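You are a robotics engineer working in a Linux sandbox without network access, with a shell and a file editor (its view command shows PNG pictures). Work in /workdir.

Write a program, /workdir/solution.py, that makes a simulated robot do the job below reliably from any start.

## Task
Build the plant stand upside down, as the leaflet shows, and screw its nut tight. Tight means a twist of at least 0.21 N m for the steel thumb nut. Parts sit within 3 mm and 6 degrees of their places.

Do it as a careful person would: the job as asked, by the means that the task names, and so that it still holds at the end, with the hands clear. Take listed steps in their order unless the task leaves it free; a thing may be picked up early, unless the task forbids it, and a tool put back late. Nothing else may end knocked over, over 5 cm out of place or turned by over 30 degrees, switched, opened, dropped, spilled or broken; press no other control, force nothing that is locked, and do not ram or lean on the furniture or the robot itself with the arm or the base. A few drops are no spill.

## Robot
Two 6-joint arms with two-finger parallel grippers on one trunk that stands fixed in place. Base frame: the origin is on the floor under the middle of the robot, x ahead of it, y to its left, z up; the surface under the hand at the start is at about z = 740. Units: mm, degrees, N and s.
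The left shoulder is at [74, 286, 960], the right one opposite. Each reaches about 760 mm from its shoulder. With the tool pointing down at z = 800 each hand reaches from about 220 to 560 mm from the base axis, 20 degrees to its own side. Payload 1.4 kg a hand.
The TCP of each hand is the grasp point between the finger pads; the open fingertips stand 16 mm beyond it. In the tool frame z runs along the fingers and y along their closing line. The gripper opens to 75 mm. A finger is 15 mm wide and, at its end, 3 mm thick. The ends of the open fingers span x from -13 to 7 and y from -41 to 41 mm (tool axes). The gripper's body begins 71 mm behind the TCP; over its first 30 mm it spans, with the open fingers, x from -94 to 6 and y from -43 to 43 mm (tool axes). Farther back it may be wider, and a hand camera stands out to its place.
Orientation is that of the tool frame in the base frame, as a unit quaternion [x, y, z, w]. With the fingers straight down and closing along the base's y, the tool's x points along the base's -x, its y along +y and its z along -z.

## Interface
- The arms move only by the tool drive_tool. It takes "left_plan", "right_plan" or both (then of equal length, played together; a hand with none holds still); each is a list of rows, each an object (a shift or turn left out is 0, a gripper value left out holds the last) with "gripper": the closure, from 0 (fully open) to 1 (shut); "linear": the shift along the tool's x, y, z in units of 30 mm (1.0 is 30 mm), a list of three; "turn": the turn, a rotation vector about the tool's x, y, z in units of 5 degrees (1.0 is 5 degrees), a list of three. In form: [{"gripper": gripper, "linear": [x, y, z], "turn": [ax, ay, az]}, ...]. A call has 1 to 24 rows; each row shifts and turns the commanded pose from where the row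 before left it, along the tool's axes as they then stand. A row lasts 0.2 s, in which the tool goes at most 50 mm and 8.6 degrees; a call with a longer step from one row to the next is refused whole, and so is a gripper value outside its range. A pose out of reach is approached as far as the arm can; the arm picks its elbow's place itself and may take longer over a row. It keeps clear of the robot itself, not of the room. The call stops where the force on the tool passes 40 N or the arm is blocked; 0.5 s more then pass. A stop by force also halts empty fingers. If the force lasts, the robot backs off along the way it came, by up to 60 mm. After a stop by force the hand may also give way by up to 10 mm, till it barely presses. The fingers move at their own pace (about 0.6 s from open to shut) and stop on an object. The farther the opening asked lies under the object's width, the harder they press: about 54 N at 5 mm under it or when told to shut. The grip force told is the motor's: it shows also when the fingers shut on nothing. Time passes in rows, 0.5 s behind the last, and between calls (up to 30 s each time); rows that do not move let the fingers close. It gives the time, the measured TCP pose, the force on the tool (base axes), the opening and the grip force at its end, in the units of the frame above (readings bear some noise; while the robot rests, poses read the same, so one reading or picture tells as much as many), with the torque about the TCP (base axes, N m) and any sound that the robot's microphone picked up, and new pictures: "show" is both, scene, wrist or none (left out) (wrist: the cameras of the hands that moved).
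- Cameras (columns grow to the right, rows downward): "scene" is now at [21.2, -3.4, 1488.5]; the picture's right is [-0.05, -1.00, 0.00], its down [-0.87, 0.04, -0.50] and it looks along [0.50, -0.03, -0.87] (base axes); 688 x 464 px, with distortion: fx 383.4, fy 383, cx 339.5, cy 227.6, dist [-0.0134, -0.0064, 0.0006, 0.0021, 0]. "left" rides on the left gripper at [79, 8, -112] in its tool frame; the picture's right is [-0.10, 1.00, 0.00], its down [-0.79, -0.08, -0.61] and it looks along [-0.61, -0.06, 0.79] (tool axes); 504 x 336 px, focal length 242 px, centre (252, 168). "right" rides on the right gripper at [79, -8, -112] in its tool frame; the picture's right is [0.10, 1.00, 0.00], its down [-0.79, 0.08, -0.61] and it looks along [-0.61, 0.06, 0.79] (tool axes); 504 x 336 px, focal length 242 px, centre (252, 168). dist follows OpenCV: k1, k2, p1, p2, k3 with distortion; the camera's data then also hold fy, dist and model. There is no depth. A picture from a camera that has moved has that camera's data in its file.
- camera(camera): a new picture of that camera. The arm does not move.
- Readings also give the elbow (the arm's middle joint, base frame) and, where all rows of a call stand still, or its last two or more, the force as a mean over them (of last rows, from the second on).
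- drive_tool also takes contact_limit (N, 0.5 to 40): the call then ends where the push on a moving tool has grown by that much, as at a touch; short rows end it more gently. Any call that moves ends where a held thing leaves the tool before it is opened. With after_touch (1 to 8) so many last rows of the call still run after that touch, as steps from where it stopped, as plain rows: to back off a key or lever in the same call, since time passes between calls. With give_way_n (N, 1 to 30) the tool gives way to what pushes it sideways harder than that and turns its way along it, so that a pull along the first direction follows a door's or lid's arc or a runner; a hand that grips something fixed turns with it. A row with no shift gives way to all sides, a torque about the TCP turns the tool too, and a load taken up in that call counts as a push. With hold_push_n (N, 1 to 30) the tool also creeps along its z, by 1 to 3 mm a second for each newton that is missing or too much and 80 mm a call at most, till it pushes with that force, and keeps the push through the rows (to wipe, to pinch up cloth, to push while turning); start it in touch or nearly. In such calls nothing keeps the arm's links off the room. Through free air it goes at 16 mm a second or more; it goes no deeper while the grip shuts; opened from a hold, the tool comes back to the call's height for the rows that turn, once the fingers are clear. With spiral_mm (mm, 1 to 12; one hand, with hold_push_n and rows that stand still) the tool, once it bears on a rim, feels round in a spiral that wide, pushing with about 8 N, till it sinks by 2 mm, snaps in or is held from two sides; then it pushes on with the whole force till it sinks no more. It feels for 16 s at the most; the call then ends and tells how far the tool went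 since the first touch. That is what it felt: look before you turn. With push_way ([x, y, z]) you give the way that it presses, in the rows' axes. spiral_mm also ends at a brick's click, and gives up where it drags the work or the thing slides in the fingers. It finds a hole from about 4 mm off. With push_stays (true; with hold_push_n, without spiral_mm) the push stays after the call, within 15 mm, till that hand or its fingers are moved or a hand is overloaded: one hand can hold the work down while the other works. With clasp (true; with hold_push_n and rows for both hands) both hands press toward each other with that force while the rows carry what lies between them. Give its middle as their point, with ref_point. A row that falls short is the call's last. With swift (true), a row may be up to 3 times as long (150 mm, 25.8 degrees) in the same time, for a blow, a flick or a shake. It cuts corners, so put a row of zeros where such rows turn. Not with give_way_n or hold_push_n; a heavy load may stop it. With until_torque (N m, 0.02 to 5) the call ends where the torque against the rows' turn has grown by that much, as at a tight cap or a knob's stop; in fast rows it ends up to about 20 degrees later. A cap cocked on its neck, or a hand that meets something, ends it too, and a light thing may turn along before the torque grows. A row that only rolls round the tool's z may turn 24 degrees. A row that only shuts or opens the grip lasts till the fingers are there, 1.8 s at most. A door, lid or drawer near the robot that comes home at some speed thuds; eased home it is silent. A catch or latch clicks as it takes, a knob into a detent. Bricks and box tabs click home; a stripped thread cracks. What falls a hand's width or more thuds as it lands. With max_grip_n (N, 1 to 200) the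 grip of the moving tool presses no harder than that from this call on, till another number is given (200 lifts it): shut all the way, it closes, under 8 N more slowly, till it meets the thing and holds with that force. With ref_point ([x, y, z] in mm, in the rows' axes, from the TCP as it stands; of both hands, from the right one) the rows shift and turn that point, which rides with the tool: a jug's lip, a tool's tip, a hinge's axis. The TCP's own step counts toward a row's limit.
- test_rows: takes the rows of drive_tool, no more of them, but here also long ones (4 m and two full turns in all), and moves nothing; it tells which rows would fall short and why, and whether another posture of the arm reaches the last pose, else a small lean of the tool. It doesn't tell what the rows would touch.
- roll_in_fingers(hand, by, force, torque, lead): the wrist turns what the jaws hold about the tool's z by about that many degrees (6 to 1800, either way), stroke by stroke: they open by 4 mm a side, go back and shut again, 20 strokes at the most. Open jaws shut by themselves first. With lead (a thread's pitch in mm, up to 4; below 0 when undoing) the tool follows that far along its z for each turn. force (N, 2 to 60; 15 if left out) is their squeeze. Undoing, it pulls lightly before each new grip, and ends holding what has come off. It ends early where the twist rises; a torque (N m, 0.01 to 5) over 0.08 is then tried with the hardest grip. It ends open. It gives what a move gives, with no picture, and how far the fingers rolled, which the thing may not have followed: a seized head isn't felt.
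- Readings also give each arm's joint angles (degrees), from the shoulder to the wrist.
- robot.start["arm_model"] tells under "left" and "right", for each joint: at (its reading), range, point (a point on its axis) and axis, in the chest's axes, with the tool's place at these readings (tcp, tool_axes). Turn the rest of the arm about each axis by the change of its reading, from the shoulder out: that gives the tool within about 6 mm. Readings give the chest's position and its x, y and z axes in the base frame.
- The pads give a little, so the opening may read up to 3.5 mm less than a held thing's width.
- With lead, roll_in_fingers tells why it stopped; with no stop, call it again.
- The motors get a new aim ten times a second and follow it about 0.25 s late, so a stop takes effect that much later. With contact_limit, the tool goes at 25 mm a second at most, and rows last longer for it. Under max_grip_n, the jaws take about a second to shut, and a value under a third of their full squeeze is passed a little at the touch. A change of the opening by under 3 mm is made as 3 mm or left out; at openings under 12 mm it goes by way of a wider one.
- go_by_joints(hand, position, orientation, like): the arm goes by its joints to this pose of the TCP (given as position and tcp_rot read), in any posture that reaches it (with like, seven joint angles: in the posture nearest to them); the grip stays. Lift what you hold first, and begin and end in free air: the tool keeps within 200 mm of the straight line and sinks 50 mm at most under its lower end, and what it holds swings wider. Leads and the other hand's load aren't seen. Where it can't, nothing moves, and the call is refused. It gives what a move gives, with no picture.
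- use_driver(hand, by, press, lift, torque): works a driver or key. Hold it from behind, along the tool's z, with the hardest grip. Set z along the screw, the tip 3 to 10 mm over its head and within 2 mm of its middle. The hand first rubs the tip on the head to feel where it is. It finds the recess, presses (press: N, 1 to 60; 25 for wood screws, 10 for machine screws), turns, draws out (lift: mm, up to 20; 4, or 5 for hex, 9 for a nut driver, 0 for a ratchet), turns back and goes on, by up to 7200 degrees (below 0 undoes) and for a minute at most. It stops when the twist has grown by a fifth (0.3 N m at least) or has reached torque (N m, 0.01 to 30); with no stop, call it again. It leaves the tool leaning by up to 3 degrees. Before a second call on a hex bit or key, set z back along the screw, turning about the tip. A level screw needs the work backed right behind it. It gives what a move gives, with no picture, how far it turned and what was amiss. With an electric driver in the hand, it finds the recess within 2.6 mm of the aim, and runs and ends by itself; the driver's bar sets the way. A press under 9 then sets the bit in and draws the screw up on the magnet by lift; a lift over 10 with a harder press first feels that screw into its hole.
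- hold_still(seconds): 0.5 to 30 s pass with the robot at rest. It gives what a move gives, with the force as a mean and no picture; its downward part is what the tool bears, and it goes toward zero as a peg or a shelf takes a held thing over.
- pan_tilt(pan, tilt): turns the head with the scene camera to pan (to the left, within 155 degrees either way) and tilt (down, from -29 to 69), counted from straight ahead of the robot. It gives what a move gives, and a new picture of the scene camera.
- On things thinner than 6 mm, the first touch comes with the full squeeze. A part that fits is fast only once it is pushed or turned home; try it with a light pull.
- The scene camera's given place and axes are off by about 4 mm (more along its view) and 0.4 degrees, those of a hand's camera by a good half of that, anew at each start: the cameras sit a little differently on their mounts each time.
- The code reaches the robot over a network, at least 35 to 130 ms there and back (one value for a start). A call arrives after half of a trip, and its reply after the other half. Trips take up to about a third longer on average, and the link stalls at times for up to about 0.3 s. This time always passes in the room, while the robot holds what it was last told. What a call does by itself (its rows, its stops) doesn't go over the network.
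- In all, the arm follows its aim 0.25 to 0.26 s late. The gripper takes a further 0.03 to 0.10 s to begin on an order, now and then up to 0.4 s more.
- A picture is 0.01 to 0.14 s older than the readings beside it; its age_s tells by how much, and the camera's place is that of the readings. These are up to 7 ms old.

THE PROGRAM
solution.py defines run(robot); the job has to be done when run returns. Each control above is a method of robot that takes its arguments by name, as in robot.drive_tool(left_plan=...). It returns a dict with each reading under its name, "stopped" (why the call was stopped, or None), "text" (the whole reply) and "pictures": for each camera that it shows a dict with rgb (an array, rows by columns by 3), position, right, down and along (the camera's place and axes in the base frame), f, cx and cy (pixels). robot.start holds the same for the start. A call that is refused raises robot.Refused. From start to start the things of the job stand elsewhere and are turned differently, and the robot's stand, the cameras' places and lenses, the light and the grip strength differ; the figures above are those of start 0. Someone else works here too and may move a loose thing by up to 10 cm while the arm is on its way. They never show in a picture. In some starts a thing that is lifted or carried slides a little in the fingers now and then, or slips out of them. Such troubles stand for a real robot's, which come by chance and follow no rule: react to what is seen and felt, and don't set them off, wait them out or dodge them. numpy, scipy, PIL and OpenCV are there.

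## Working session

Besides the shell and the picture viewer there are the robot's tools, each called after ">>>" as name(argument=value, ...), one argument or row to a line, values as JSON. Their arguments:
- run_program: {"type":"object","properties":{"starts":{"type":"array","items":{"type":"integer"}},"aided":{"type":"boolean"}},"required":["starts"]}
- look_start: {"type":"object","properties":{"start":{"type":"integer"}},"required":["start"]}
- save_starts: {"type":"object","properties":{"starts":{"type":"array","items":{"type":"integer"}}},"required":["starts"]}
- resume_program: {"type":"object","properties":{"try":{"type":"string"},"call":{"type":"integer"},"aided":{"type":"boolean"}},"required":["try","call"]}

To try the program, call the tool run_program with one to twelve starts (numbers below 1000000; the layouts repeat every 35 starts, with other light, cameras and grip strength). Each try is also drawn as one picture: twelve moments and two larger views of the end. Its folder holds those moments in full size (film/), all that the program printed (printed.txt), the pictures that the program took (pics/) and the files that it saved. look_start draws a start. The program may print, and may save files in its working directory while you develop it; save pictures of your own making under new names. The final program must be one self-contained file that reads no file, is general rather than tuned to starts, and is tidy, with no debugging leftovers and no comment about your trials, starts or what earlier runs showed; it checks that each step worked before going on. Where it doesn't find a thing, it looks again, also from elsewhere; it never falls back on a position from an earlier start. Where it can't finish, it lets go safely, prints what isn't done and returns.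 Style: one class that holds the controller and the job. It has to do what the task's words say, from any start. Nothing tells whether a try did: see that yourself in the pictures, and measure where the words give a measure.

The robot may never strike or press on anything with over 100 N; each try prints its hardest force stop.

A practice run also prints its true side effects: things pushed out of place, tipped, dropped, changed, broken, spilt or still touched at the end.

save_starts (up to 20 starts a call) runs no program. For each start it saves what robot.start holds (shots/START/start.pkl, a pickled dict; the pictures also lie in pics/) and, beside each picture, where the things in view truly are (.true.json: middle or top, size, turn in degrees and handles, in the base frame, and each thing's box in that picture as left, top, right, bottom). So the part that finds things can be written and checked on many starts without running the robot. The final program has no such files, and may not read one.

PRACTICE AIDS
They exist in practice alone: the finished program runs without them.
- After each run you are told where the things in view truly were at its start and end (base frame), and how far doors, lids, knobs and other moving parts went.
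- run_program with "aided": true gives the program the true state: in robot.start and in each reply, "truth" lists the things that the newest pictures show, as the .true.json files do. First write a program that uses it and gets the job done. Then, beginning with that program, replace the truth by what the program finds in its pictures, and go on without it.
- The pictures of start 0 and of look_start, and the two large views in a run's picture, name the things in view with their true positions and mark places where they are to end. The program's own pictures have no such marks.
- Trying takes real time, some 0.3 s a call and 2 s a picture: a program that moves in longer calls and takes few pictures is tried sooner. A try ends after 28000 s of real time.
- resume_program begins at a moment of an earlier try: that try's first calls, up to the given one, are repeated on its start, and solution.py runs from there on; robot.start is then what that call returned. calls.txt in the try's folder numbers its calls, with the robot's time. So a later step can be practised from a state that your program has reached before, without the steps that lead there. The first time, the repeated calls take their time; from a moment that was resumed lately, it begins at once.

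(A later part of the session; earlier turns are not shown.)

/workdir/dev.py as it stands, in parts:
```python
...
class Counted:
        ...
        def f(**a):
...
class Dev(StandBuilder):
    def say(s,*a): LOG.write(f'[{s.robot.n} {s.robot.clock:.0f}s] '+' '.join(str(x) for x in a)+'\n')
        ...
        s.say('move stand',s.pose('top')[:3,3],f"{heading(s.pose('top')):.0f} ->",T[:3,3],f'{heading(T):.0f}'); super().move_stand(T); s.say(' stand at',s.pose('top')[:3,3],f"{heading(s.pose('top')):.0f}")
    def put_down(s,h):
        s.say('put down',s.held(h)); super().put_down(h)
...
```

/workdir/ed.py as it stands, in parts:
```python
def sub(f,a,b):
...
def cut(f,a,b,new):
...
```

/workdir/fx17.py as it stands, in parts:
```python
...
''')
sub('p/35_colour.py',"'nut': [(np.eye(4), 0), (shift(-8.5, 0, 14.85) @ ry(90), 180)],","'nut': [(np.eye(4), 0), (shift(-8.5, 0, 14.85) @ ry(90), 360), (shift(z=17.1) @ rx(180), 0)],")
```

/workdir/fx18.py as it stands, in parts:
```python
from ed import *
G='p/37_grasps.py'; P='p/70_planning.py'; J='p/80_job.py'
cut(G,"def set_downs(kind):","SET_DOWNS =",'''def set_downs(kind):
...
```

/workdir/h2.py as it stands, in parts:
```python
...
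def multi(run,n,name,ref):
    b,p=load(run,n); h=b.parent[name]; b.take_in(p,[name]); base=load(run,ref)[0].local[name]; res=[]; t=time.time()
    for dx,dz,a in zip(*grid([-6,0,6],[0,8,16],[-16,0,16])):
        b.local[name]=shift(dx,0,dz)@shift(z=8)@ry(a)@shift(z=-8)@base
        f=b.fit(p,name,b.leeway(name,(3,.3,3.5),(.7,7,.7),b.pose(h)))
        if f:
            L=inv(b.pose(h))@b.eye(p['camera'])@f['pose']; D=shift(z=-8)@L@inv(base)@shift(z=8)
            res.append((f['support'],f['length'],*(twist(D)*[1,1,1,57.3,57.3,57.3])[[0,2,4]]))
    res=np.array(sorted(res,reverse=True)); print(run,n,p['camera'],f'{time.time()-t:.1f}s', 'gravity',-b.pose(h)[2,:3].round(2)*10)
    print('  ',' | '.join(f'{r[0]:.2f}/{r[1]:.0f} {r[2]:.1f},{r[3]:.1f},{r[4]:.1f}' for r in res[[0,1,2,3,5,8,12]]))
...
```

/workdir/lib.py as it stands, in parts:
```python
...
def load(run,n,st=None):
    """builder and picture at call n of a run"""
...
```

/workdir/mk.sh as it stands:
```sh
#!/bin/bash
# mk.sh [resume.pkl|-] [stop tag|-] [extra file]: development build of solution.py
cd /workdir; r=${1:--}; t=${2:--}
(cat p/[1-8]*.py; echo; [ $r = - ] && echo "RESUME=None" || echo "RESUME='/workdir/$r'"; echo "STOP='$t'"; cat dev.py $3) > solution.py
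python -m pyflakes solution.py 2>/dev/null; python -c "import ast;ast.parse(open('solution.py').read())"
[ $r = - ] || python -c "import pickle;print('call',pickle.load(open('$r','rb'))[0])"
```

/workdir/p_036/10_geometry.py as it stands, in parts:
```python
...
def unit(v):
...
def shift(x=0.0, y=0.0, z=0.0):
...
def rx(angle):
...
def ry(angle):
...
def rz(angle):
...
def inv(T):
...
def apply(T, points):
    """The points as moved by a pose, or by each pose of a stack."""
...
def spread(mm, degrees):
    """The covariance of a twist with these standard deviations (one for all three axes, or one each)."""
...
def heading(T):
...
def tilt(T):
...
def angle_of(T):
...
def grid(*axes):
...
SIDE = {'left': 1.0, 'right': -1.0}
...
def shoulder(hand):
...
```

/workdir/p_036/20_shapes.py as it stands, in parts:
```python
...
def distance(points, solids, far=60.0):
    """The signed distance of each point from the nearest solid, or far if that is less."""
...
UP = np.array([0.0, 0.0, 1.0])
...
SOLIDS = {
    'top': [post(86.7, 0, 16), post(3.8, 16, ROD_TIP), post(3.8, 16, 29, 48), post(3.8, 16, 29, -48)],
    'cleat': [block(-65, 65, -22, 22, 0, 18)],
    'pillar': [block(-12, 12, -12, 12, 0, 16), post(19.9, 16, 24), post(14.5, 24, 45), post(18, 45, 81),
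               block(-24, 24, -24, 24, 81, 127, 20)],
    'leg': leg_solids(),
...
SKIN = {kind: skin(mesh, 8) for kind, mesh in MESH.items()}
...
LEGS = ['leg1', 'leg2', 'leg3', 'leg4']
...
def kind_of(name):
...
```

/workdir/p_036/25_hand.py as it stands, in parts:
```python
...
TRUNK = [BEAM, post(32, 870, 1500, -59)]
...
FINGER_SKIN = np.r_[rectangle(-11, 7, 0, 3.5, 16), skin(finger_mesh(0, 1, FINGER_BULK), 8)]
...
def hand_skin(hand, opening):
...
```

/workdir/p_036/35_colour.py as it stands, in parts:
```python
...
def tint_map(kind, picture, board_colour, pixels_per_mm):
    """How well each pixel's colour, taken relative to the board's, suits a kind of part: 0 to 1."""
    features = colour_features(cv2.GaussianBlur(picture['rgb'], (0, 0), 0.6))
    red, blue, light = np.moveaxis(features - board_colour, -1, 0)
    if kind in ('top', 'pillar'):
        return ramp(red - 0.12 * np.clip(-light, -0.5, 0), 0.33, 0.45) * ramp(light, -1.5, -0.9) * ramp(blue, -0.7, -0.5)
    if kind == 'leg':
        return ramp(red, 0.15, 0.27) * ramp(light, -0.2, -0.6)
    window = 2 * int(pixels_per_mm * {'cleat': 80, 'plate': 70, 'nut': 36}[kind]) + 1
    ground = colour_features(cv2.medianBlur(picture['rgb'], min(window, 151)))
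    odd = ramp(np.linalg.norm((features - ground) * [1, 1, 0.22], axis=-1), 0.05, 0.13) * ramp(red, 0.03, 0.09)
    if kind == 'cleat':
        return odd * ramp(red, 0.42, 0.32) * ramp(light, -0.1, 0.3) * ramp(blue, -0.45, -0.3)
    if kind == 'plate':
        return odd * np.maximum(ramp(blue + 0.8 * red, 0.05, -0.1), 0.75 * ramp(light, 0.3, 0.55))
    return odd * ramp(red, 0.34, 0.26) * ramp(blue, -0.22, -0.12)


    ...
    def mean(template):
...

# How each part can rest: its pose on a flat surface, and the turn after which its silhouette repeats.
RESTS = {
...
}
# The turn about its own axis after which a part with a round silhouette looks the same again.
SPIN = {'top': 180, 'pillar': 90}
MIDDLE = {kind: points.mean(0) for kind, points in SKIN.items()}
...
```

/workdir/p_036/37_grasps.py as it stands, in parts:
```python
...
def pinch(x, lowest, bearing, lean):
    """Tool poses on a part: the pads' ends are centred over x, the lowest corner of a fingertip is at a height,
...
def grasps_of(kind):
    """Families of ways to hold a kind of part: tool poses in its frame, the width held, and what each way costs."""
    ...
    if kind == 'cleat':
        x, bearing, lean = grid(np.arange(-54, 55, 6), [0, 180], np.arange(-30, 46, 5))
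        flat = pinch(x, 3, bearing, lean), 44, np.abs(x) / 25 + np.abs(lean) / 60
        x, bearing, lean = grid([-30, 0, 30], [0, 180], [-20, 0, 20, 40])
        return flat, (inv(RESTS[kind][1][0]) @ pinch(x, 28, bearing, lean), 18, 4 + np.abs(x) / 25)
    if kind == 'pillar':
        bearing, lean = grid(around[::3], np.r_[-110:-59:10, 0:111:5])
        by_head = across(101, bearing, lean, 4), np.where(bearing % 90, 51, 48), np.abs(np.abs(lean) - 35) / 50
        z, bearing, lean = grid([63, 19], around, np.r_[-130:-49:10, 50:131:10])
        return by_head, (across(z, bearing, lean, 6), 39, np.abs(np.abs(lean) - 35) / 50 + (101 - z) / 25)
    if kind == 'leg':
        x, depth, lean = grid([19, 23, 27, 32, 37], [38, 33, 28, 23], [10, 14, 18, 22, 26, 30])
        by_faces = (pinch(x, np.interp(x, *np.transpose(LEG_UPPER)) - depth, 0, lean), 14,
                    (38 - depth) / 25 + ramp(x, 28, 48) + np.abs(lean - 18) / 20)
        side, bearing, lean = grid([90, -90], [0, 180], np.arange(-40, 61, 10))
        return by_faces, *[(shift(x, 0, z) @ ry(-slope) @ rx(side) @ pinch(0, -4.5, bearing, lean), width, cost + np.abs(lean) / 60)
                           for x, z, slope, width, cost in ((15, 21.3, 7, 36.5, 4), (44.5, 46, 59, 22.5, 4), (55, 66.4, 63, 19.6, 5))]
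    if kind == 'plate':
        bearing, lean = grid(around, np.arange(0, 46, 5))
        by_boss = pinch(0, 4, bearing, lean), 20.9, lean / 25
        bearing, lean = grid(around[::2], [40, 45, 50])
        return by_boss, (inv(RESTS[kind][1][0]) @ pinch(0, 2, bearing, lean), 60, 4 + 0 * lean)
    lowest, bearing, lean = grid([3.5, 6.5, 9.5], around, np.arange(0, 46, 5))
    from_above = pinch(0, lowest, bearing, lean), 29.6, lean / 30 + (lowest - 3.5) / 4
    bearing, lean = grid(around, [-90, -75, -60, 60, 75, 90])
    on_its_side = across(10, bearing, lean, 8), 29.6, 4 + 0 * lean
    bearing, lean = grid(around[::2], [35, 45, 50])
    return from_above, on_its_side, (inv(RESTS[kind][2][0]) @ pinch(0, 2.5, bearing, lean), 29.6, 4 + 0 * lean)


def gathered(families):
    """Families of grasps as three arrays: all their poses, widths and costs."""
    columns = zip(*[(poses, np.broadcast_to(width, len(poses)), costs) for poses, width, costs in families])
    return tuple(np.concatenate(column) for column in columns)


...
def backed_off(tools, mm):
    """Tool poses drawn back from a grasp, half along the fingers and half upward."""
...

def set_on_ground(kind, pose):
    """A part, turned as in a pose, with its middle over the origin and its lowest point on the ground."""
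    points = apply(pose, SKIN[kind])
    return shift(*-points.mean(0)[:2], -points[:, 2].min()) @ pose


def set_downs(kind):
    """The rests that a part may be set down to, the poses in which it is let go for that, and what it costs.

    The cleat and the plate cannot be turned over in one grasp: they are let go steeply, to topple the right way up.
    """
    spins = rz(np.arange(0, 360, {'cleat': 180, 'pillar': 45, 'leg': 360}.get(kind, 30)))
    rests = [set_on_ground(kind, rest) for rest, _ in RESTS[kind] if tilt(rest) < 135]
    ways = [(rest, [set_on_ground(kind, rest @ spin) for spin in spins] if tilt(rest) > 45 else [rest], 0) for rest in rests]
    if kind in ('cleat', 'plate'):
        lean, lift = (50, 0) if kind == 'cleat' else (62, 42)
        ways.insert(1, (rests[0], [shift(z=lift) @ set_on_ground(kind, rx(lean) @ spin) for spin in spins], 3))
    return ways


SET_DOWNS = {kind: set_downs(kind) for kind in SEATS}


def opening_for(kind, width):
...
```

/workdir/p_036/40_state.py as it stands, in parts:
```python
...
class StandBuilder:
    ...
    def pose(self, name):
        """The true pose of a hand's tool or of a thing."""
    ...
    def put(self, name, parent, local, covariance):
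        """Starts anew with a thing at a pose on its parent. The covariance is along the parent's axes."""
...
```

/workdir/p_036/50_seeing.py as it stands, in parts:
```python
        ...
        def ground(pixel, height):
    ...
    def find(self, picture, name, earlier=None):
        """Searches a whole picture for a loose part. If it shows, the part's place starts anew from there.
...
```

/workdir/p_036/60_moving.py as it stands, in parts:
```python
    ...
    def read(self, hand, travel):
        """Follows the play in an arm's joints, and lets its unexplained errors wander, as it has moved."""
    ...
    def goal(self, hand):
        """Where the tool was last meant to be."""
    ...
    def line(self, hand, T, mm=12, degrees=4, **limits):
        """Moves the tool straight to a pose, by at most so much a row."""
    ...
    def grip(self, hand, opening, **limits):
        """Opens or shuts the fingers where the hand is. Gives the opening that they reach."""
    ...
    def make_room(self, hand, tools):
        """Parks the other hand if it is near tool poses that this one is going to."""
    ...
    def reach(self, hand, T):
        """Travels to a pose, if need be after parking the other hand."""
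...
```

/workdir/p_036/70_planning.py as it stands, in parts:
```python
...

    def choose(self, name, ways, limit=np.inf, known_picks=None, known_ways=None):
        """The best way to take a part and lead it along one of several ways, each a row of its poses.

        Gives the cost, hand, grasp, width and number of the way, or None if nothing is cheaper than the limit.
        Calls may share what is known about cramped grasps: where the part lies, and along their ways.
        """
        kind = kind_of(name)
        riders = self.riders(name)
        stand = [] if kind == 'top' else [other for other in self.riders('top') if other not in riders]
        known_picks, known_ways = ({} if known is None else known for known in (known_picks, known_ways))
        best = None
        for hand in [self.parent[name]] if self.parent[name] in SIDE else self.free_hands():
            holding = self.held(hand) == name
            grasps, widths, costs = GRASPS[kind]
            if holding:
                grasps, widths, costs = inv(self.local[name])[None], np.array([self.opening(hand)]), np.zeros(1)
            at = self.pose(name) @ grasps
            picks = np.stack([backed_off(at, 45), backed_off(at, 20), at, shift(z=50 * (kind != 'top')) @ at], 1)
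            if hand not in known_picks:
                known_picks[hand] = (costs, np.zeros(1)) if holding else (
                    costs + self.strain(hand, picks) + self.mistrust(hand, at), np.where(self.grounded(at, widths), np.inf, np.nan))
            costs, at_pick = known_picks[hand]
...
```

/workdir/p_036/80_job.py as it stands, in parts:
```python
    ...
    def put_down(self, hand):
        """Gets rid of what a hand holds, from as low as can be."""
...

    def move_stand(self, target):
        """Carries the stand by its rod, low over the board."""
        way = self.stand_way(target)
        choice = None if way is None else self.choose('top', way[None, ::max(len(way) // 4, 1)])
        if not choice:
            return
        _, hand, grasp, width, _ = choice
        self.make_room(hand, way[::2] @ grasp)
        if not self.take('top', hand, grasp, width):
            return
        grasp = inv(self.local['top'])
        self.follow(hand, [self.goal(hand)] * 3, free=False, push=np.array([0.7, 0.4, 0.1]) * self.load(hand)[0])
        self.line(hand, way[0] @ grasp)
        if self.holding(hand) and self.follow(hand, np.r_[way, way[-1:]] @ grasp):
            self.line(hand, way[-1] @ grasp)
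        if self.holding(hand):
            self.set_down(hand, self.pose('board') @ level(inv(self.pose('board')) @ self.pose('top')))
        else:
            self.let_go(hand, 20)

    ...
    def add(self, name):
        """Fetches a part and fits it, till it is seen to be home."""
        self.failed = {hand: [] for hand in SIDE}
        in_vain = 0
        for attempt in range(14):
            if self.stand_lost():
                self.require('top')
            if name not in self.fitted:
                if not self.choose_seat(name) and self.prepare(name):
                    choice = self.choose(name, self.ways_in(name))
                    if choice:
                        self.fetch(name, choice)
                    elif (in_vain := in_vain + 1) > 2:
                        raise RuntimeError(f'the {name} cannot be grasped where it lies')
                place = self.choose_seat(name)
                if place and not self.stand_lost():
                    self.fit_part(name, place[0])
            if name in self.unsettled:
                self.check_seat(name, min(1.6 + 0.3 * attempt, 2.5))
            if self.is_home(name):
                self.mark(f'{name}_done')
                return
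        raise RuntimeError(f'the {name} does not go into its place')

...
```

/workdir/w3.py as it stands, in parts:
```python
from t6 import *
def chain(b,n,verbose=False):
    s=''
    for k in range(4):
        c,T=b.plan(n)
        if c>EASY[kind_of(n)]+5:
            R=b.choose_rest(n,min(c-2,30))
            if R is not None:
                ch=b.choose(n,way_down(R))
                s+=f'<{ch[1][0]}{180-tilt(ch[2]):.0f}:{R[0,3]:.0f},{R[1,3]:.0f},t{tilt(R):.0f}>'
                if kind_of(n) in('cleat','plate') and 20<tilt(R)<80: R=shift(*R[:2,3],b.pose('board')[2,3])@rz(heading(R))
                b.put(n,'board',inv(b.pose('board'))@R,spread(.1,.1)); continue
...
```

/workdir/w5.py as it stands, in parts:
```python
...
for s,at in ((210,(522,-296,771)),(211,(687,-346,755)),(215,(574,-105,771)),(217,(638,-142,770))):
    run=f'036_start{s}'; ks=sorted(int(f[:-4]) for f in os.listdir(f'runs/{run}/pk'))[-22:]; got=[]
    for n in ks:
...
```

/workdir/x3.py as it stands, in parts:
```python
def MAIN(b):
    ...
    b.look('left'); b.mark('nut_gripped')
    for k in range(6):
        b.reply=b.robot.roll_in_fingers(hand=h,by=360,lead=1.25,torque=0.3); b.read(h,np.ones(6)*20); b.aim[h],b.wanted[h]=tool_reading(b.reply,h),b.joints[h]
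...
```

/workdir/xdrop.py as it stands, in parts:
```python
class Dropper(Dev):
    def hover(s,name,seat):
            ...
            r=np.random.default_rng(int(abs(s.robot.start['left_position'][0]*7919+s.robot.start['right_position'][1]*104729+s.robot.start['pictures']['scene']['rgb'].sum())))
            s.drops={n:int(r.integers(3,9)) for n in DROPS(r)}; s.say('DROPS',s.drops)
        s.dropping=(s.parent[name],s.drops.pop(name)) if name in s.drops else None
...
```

View /workdir/v/m.png

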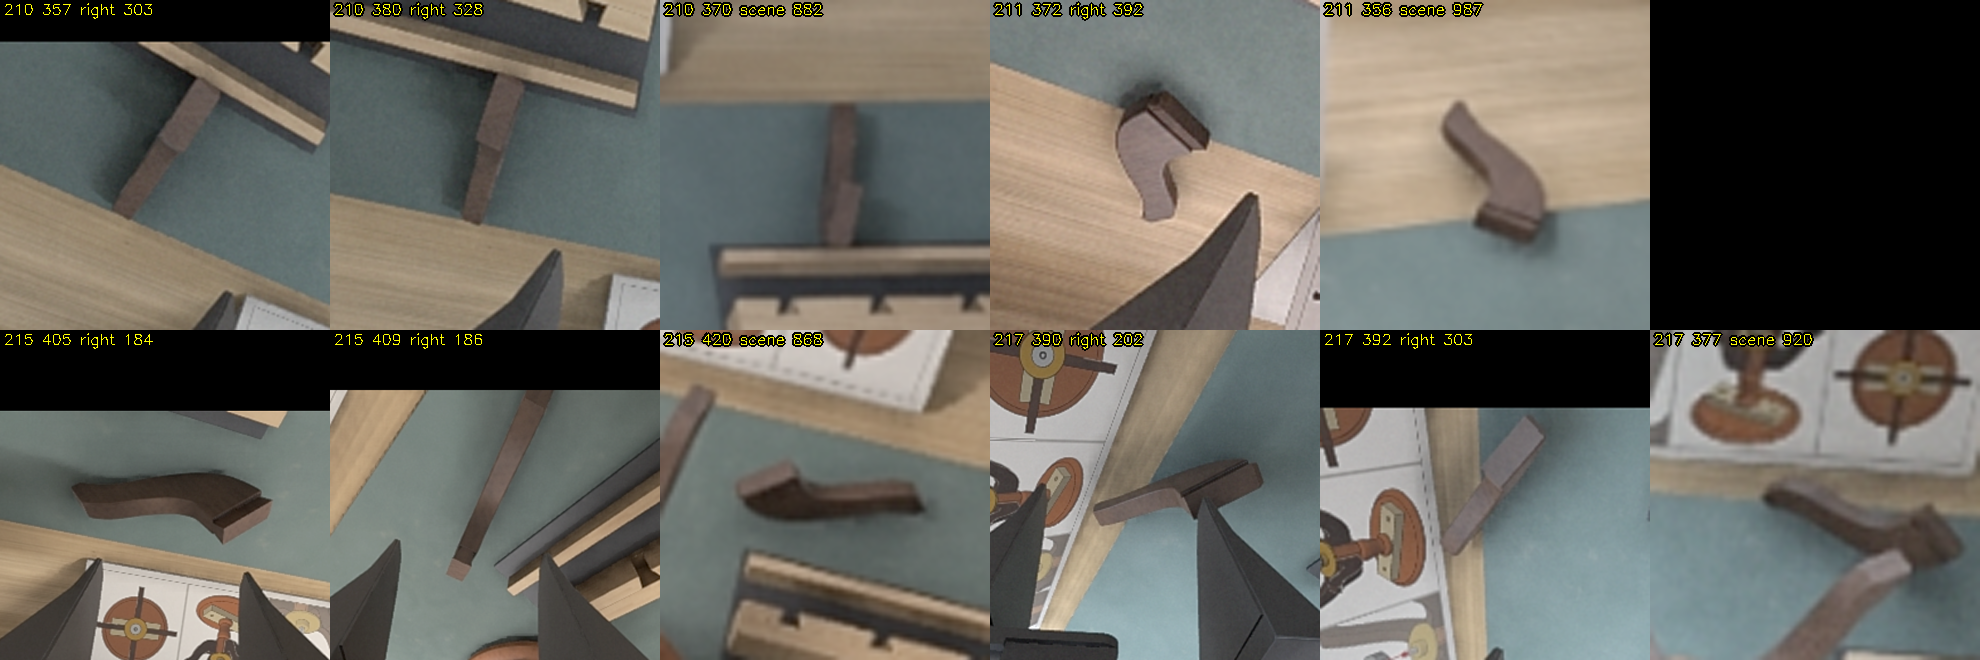

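```bash
cd /workdir; export OMP_NUM_THREADS=1 OPENBLAS_NUM_THREADS=1; cat > fx19.py <<'E'
from ed import *
G='p/37_grasps.py'; P='p/70_planning.py'; J='p/80_job.py'; C='p/35_colour.py'
cut(C,"# How each part can rest","# The turn about its own axis",'''def set_on_ground(kind, pose):
    """A part, turned as in a pose, with its middle over the origin and its lowest point on the ground."""
    points = apply(pose, SKIN[kind])
    return shift(*-points.mean(0)[:2], -points[:, 2].min()) @ pose


# How each part can rest on a flat surface, and the turn after which its silhouette repeats.
RESTS = {kind: [(set_on_ground(kind, pose), period) for pose, period in rests] for kind, rests in {
    'top': [(rx(0), 0)],
    'cleat': [(rx(0), 180), (rx(90), 180)],
    'pillar': [(rx(0), 0), (ry(86.3), 360), (rx(180), 0)],
    'leg': [(rx(90), 360), (rx(-90), 360), (ry(58), 360), (ry(216.8), 360)],
    'plate': [(rx(0), 0), (rx(180), 0)],
    'nut': [(rx(0), 0), (ry(90), 360), (rx(180), 0)],
}.items()}
''')
cut(G,"def set_on_ground(kind, pose):","def set_downs","")
cut(G,"def set_downs(kind):","SET_DOWNS =",'''def set_downs(kind):
    """The rests that a part may be set down to, the poses in which it is let go for that, and what it costs.

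    A flat part cannot be turned over in one grasp: it is let go steeply, to topple the right way up.
    """
    spins = rz(np.arange(0, 360, {'cleat': 180, 'pillar': 45}.get(kind, 30)))
    rests = [rest for rest, _ in RESTS[kind] if tilt(rest) < 135]
    ways = [(rest, [set_on_ground(kind, rest @ spin) for spin in spins] if rest[2, 2] < 0.5 and kind != 'leg' else [rest], 0)
            for rest in rests]
    if kind in ('cleat', 'leg', 'plate'):
        lean, lift = (62, 42) if kind == 'plate' else (50, 0)
        steep = spins @ rx(lean) @ inv(spins) @ rests[0]
        ways.append((rests[0], [shift(z=lift) @ set_on_ground(kind, pose) for pose in steep], 3))
    return ways


''')
cut(G,"        side, bearing, lean = grid([90, -90]","    if kind == 'plate':",'''        slope, bearing = grid(np.r_[-20:111:10, 170:261:15], [0, 180])
        by_knee = shift(27, 0, 27) @ ry(-slope) @ pinch(0, -6, bearing, 0), 14, 4 + 0 * slope
        side, bearing, lean = grid([90, -90], [0, 180], np.arange(-40, 61, 10))
        by_edges = [(shift(x, 0, z) @ ry(-slope) @ rx(side) @ pinch(0, -4.5, bearing, lean), width, cost + np.abs(lean) / 60)
                    for x, z, slope, width, cost in ((15, 21.3, 7, 36.5, 4), (44.5, 46, 59, 22.5, 4), (55, 66.4, 63, 19.6, 5))]
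        return by_faces, by_knee, *by_edges
''')
cut(G,"def gathered(families):","ROUND = ",'''def usable_grasps(kind):
    """All grasps of a kind of part, as poses, widths and costs, but for those that a wider place on it would stop."""
    columns = zip(*[(poses, np.broadcast_to(width, len(poses)), costs) for poses, width, costs in grasps_of(kind)])
    poses, widths, costs = (np.concatenate(column) for column in columns)
    fingers = np.array([apply(pose, hand_skin('left', width)[:2 * len(FINGER_SKIN)]) for pose, width in zip(poses, widths)])
    free = distance(fingers.reshape(-1, 3), SOLIDS[kind], 1).reshape(len(poses), -1).min(1) > -3.5
    return poses[free], widths[free], costs[free]


GRASPS = {kind: usable_grasps(kind) for kind in RESTS}
''')
E
python fx19.py; cat > w2.py <<'E'
from lib import *
from collections import Counter
for k,v in GRASPS.items():
    print(k,[len(f[0]) for f in grasps_of(k)],len(v[0]),sorted(Counter(v[1].tolist()).items()))
g,w,c=GRASPS['pillar']; print(sorted(Counter((round(x[2,3],-1),round(180-tilt(x))*int(np.sign(-x[2,0]))) for x in g[w==39]).items()))
for k in RESTS: print(k,[r[:3,3].round(1) for r,_ in RESTS[k]], MIDDLE[k])
for s,ns in ((210,(357,370,380)),(215,(405,420)),(217,(390,392,377)),(211,(372,356))):
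    for n in ns:
        b,p=load(f'036_start{s}',n); name=[l for l in LEGS if l not in b.fitted and b.parent.get(l,'board')=='board'][0]
        for kn in (b.parent,b.local): kn.pop(name,None)
        b.missed.discard(name); t=time.time(); ok=b.find(p,name)
        print(s,n,p['camera'],name,ok,ok and (apply(b.pose(name),[38.5,0,48.6]).round(),round(tilt(b.pose(name))),round(heading(b.pose(name)))),f'{time.time()-t:.1f}s')
E
python w2.py
```

```text
top [288] 288 [(7.6, 288)]
cleat [608, 24] 632 [(18, 24), (44, 608)]
pillar [232, 864] 1000 [(39, 768), (48, 116), (51, 116)]
leg [120, 42, 44, 44, 44] 274 [(14.0, 162), (19.6, 40), (22.5, 32), (36.5, 40)]
plate [240, 36] 276 [(20.9, 240), (60.0, 36)]
nut [720, 144, 36] 900 [(29.6, 900)]
[((np.float64(10.0), 110), 24), ((np.float64(10.0), 120), 24), ((np.float64(10.0), 130), 24), ((np.float64(20.0), -130), 24), ((np.float64(20.0), -120), 24), ((np.float64(20.0), -110), 24), ((np.float64(20.0), -100), 24), ((np.float64(20.0), -90), 24), ((np.float64(20.0), -80), 24), ((np.float64(20.0), -70), 24), ((np.float64(20.0), -60), 24), ((np.float64(20.0), 60), 24), ((np.float64(20.0), 70), 24), ((np.float64(20.0), 80), 24), ((np.float64(20.0), 90), 24), ((np.float64(20.0), 100), 24), ((np.float64(30.0), -50), 24), ((np.float64(60.0), -130), 24), ((np.float64(60.0), -120), 24), ((np.float64(60.0), -110), 24), ((np.float64(60.0), -100), 24), ((np.float64(60.0), 80), 24), ((np.float64(60.0), 90), 24), ((np.float64(60.0), 100), 24), ((np.float64(60.0), 110), 24), ((np.float64(60.0), 120), 24), ((np.float64(60.0), 130), 24), ((np.float64(70.0), -90), 24), ((np.float64(70.0), -80), 24), ((np.float64(70.0), -70), 24), ((np.float64(70.0), -60), 24), ((np.float64(70.0), -50), 24)]
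top [array([-0.1, -0.1,  0. ])] [0.08 0.12 9.05]
cleat [array([ 0.1, -0.1,  0. ]), array([ 0.1,  9.5, 22. ])] [-0.07  0.15  9.52]
pillar [array([-0. , -0.1,  0.3]), array([-69.4,  -0.1,  19. ]), array([ -0. ,   0.1, 127. ])] [ 0.04  0.07 69.58]
leg [array([-35.8,  44.9,   6.8]), array([-35.8, -44.9,   6.8]), array([-57. ,  -0.1,  24.9]), array([55.6, -0.1, 38.3])] [35.83  0.07 44.87]
plate [array([-0. , -0.3,  0. ]), array([-0. ,  0.3, 12. ])] [0.01 0.34 3.81]
nut [array([-0. , -0.4,  0. ]), array([-8.9, -0.4, 14.8]), array([-0. ,  0.4, 17.1])] [0.01 0.38 8.85]
210 357 right leg4 True (array([ 514., -300.,  777.]), 58, -13) 1.5s
210 370 scene leg4 True (array([ 515., -299.,  774.]), 56, -15) 1.9s
210 380 right leg4 True (array([ 515., -300.,  774.]), 57, -15) 0.9s
215 405 right leg2 True (array([ 578., -104.,  770.]), 56, -70) 1.6s
215 420 scene leg2 True (array([ 572., -104.,  777.]), 58, -70) 1.9s
217 390 right leg3 True (array([ 637., -140.,  767.]), 57, 56) 2.5s
217 392 right leg3 True (array([ 640., -139.,  764.]), 58, 57) 2.1s
217 377 scene leg3 False False 1.9s
211 372 right leg2 False False 1.1s
211 356 scene leg2 True (array([237., 270., 760.]), 57, 53) 2.1s
```

```bash
cd /workdir; export OMP_NUM_THREADS=1 OPENBLAS_NUM_THREADS=1; cat > fx20.py <<'E'
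from ed import *
G='p/37_grasps.py'; P='p/70_planning.py'; J='p/80_job.py'; C='p/35_colour.py'
sub(C,"    return shift(*-points.mean(0)[:2], -points[:, 2].min()) @ pose","    return shift(*-(points.min(0) + points.max(0) * [1, 1, 0]) / [2, 2, 1]) @ pose")
sub(G,"hand_skin('left', width)[:2","hand_skin('left', width + 7)[:2")
sub(G,"SOLIDS[kind], 1).reshape(len(poses), -1).min(1) > -3.5","SOLIDS[kind], 2).reshape(len(poses), -1).min(1) > 0.5")
E
python fx20.py; python w2.py | head -13 | sed 's/np.float64//g'; cat >> w3.py <<'E'
E
sed -i 's/ri if kind!=.leg. else rng.integers(2)\]/ri if kind!="leg" or ri>1 else rng.integers(2)]/; s/if kind_of(n) in(.cleat.,.plate.) and 20<tilt(R)<80: R=shift(\*R\[:2,3\],b.pose(.board.)\[2,3\])@rz(heading(R))/R=landed(b,n,R)/' w3.py; python - <<'E'
s=open('/workdir/w3.py').read()
s=s.replace("def chain(","""def landed(b,n,R):
    k=kind_of(n)
    if any(np.linalg.norm(R[2,:3]-r[2,:3])<.05 for r,_ in RESTS[k]) or k in('nut','pillar'): return R
    r=RESTS[k][0][0]; m=apply(R,MIDDLE[k]); return min((shift(*m[:2],b.pose('board')[2,3])@rz(y)@r for y in range(0,360,10)),key=lambda T:angle_of(inv(T)@R))
def chain(""")
open('/workdir/w3.py','w').write(s)
E
(timeout 500 python w3.py leg 3 10 > w3a.txt 2>&1 &) ; timeout 500 python w3.py leg 2 20; cat w3a.txt
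```

```text
top [288] 288 [(7.6, 288)]
cleat [608, 24] 632 [(18, 24), (44, 608)]
pillar [232, 864] 880 [(39, 648), (48, 116), (51, 116)]
leg [120, 42, 44, 44, 44] 222 [(14.0, 162), (19.6, 32), (22.5, 2), (36.5, 26)]
plate [240, 36] 276 [(20.9, 240), (60.0, 36)]
nut [720, 144, 36] 900 [(29.6, 900)]
[(((10.0), 110), 24), (((10.0), 120), 24), (((10.0), 130), 24), (((20.0), -130), 24), (((20.0), -120), 24), (((20.0), -110), 24), (((20.0), -100), 24), (((20.0), -90), 24), (((20.0), -80), 24), (((20.0), -70), 24), (((20.0), -60), 24), (((20.0), 70), 24), (((20.0), 80), 24), (((20.0), 90), 24), (((20.0), 100), 24), (((30.0), -50), 24), (((60.0), -130), 24), (((60.0), -120), 24), (((60.0), -110), 24), (((60.0), -100), 24), (((60.0), 100), 24), (((60.0), 110), 24), (((60.0), 120), 24), (((60.0), 130), 24), (((70.0), -90), 24), (((70.0), -80), 24), (((70.0), -70), 24)]
top [array([0., 0., 0.])] [0.08 0.12 9.05]
cleat [array([0., 0., 0.]), array([ 0.,  9., 22.])] [-0.07  0.15  9.52]
pillar [array([0. , 0. , 0.3]), array([-63.7,   0. ,  19. ]), array([  0.,   0., 127.])] [ 0.04  0.07 69.58]
leg [array([-38.5,  48.6,   6.8]), array([-38.5, -48.6,   6.8]), array([-61.9,   0. ,  24.9]), array([60.4,  0. , 38.3])] [35.83  0.07 44.87]
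plate [array([0., 0., 0.]), array([ 0.,  0., 12.])] [0.01 0.34 3.81]
nut [array([-0.1, -0. ,  0. ]), array([-8.6, -0. , 14.8]), array([-0.1,  0. , 17.1])] [0.01 0.38 8.85]
0 16 leg3 [  93. -253.] [431.   1.] OK  <r90:334,159,t58> 0.9M 6s
1 14 leg1 [ 113. -146.] [ 429. -106.] OK   1.6 1s
2 12 leg4 [ 104. -290.] [485.  30.] FAIL  inf 1s
3 30 leg1 [ 100. -250.] [386. -96.] FAIL  inf 1s
4 29 leg3 [ 119. -289.] [425.  71.] OK   3.9M 1s
5 32 leg1 [  63. -236.] [ 245. -372.] FAIL  inf 2s
6 31 leg1 [ 107. -284.] [435. -20.] FAIL  inf 1s
7 5 leg1 [  80. -130.] [485.  80.] OK  <l10:415,198,t58> 2.1M 9s
8 30 leg2 [-58. -97.] [386. -96.] OK  <l10:380,50,t58> 0.8 10s
9 8 leg2 [ -80. -303.] [435. -20.] OK   1.5M 1s
10 6 leg2 [ 126. -352.] [388.  41.] OK  <r94:324,159,t67> 5.2 10s
11 15 leg4 [  55. -374.] [387.  59.] OK   1.9M 1s
12 13 leg1 [  97. -143.] [488. -14.] OK  <r90:377,112,t58> 2.0M 8s
13 25 leg1 [-89. -50.] [487.   6.] OK   3.4M 2s
14 27 leg1 [ 66. -80.] [391. -26.] OK  <r50:347,177,t58> 0.8 2s
15 30 leg1 [ -84. -107.] [386. -96.] OK  <r40:349,69,t58> 0.9 7s
16 21 leg2 [ 118. -247.] [403. -47.] FAIL  inf 1s
17 31 leg4 [-101. -258.] [435. -20.] OK  <r90:324,146,t58> 1.6M 22s
18 32 leg1 [-92. -49.] [ 245. -372.] FAIL  inf 1s
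19 33 leg1 [  87. -283.] [485.  30.] FAIL  inf 1s
leg 2 13 of 20
0 16 leg3 [ 115. -184.] [431.   1.] OK  <r160:382,166,t140> 5.3 8s
1 9 leg4 [ 124. -358.] [490.  42.] OK  <r175:455,145,t140> 6.6M 22s
2 0 leg2 [ 130. -141.] [435. -70.] FAIL  inf 1s
3 2 leg3 [ -93. -197.] [478.  29.] OK  <l170:319,-16,t132> 6.1 15s
4 5 leg2 [-107. -288.] [485.  80.] OK  <l170:366,268,t140> 4.5 14s
5 21 leg1 [  3. -74.] [403. -47.] OK  <r160:510,-145,t132> 5.2M 13s
6 2 leg4 [  92. -262.] [478.  29.] OK  <r160:316,-37,t113> 6.1 10s
7 20 leg2 [  95. -279.] [389. -37.] FAIL  inf 1s
8 27 leg3 [ -60. -310.] [391. -26.] FAIL  inf 1s
9 29 leg3 [ 144. -249.] [425.  71.] OK  <r175:328,257,t113> 5.8M 3s
leg 3 7 of 10
```

```bash
cd /workdir; export OMP_NUM_THREADS=1 OPENBLAS_NUM_THREADS=1; cat > fx21.py <<'E'
from ed import *
G='p/37_grasps.py'; P='p/70_planning.py'; J='p/80_job.py'; C='p/35_colour.py'
cut(G,"def usable_grasps(kind):","ROUND = ",'''def gathered(families):
    """Families of grasps as three arrays: all their poses, widths and costs."""
    columns = zip(*[(poses, *np.broadcast_arrays(width, costs, poses[:, 0, 0])[:2]) for poses, width, costs in families])
    return tuple(np.concatenate(column) for column in columns)


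GRASPS = {kind: gathered(grasps_of(kind)) for kind in RESTS}
''')
s=open(G).read().replace(", 4 + 0 * lean",", 4").replace(", 4 + 0 * slope",", 4"); open(G,'w').write(s)
sub(G,"grid([63, 19], around, np.r_[-130:-49:10, 50:131:10])","np.c_[grid([63], around, np.r_[-130:-69:10, 110:131:10]),\n                                 grid([19], around, np.r_[-130:-59:10, 70:131:10])]")
sub(P,"known_picks=None, known_ways=None):","known_picks=None, known_ways=None, among=None):")
sub(P,"grasps, widths, costs = GRASPS[kind]","grasps, widths, costs = among or GRASPS[kind]")
s=open(P).read().rstrip('\n')+'''

    def choose_shove(self, name):
        """How to shove a part toward a freer place in easier reach: the hand and its first and last pose, or None."""
        pose, middle = self.pose(name), self.middle(name)
        points = apply(pose, SKIN[kind_of(name)])
        solids = self.solids(set(self.local) - {name}) + TRUNK
        bearing, lean = grid(np.arange(0, 360, 30), [0, 15, 30, 45])
        best, limit = None, 20
        for way in rz(np.arange(0, 360, 20))[:, :3, 0]:
            if min(distance(points + 3 * UP + mm * way, solids).min() for mm in (15, 30, 45, 60)) < 0:
                continue
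            end, behind = middle + 50 * way, ((points - middle) @ way).min() - 22
            cost = (min(np.linalg.norm((end - shoulder(hand)[:3, 3])[:2]) for hand in SIDE) / 30 - 10
                    - distance(end[None] + 50 * UP, solids, 45)[0] / 10 + self.rng.uniform(0, 0.5))
            tools = shift(*(middle + behind * way)[:2], points[:, 2].min()) @ pinch(0, 3, bearing, lean)
            stroke = shift(*(40 - behind) * way)
            choice = self.choose(name, np.array([[pose, stroke @ pose]]), limit - cost,
                                 among=gathered([(inv(pose) @ tools, 0, lean / 30)]))
            if choice:
                limit, best = cost + choice[0], (choice[1], pose @ choice[2], stroke @ pose @ choice[2])
        return best
'''
open(P,'w').write(s)
sub(J,'''    def move_stand(self, target):''','''    def shove(self, name):
        """Pushes a part that cannot be grasped a little way with the fingertips. False if there is no way to."""
        choice = self.choose_shove(name)
        if choice:
            hand, first, last = choice
            self.make_room(hand, [first, last])
            self.grip(hand, 12)
            if self.reach(hand, backed_off(first, 45)):
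                if self.line(hand, first, mm=8):
                    self.line(hand, last, mm=6, free=False, contact_limit=15)
                self.line(hand, backed_off(self.goal(hand), 60))
            self.missed.add(name)
        return bool(choice)

    def move_stand(self, target):''')
sub(J,'''                    elif (in_vain := in_vain + 1) > 2:
                        raise''','''                    elif self.parent[name] != 'board' or not self.shove(name):
                        in_vain += 1
                    if in_vain > 2:
                        raise''')
sub('dev.py',"    def put_down(s,h):","    def shove(s,n):\n        s.say('shove',n,s.pose(n)[:3,3]); ok=super().shove(n); s.say(' shoved',ok); return ok\n    def put_down(s,h):")
sub('w3.py',"        break\n    else","""        if c==np.inf and (v:=b.choose_shove(n)):
            d=(v[2]-v[1])[:3,3]; d=unit(d)*50; s+=f' shove{v[0][0]}{d[:2].round()}'; T0=shift(*d)@b.pose(n)
            if kind_of(n)=='leg' and abs(T0[2,1])<.5 and abs(unit(d)@T0[:3,1])>.4: T0=shift(*apply(T0,MIDDLE['leg'])[:2],b.pose('board')[2,3])@rz(heading(T0))@RESTS['leg'][0][0]
            b.put(n,'board',inv(b.pose('board'))@T0,spread(.1,.1)); continue
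        break
    else""")
sub('w3.py',"for k in range(4):","for k in range(6):")
E
python fx21.py; (timeout 500 python w3.py leg 0 30 > w3a.txt 2>&1 &) ; timeout 500 python w3.py leg 2 20 | grep -E "FAIL|shove|of"; sleep 20; grep -E "FAIL|shove|of|Err" w3a.txt; timeout 200 python w3.py runs
```

```text
2 12 leg4 [ 104. -290.] [485.  30.] OK   shover[-38. -32.] 6.7 6s
3 30 leg1 [ 100. -250.] [386. -96.] FAIL  inf 2s
5 32 leg1 [  63. -236.] [ 245. -372.] FAIL  inf 3s
6 31 leg1 [ 107. -284.] [435. -20.] FAIL  inf 3s
16 21 leg2 [ 118. -247.] [403. -47.] OK   shover[-9. 49.]<r107:274,94,t90> 4.4 35s
18 32 leg1 [-92. -49.] [ 245. -372.] FAIL  inf 1s
19 33 leg1 [  87. -283.] [485.  30.] FAIL  inf 2s
leg 2 15 of 20
2 30 leg2 [  87. -317.] [386. -96.] FAIL  inf 3s
19 28 leg1 [  94. -228.] [436. -43.] FAIL  shover[ 25. -43.] shover[ -9. -49.] shover[ 9. 49.] shover[ -9. -49.] shover[ 9. 49.] shover[ -9. -49.] inf 17s
25 27 leg2 [ 121. -302.] [391. -26.] OK   shover[ 9. 49.] shover[-9. 49.] 4.6M 7s
29 2 leg1 [ 133. -239.] [478.  29.] FAIL  inf 2s
leg 0 27 of 30
035_start117 (np.True_, ' 3.7M') 1s
035_start108 (np.True_, '<l120:343,101,t86> 0.5') 5s
```

```bash
cd /workdir; sed -i 's/^def DROPS(r).*/def DROPS(r): return [str(x) for x in r.choice(LEGS,3,replace=False)]/; s/int(r.integers(3,9))/int(r.integers(1,8))/' xdrop.py; ./mk.sh - plate_held xdrop.py; cp -r p p_037
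```

```text
(no output)
```

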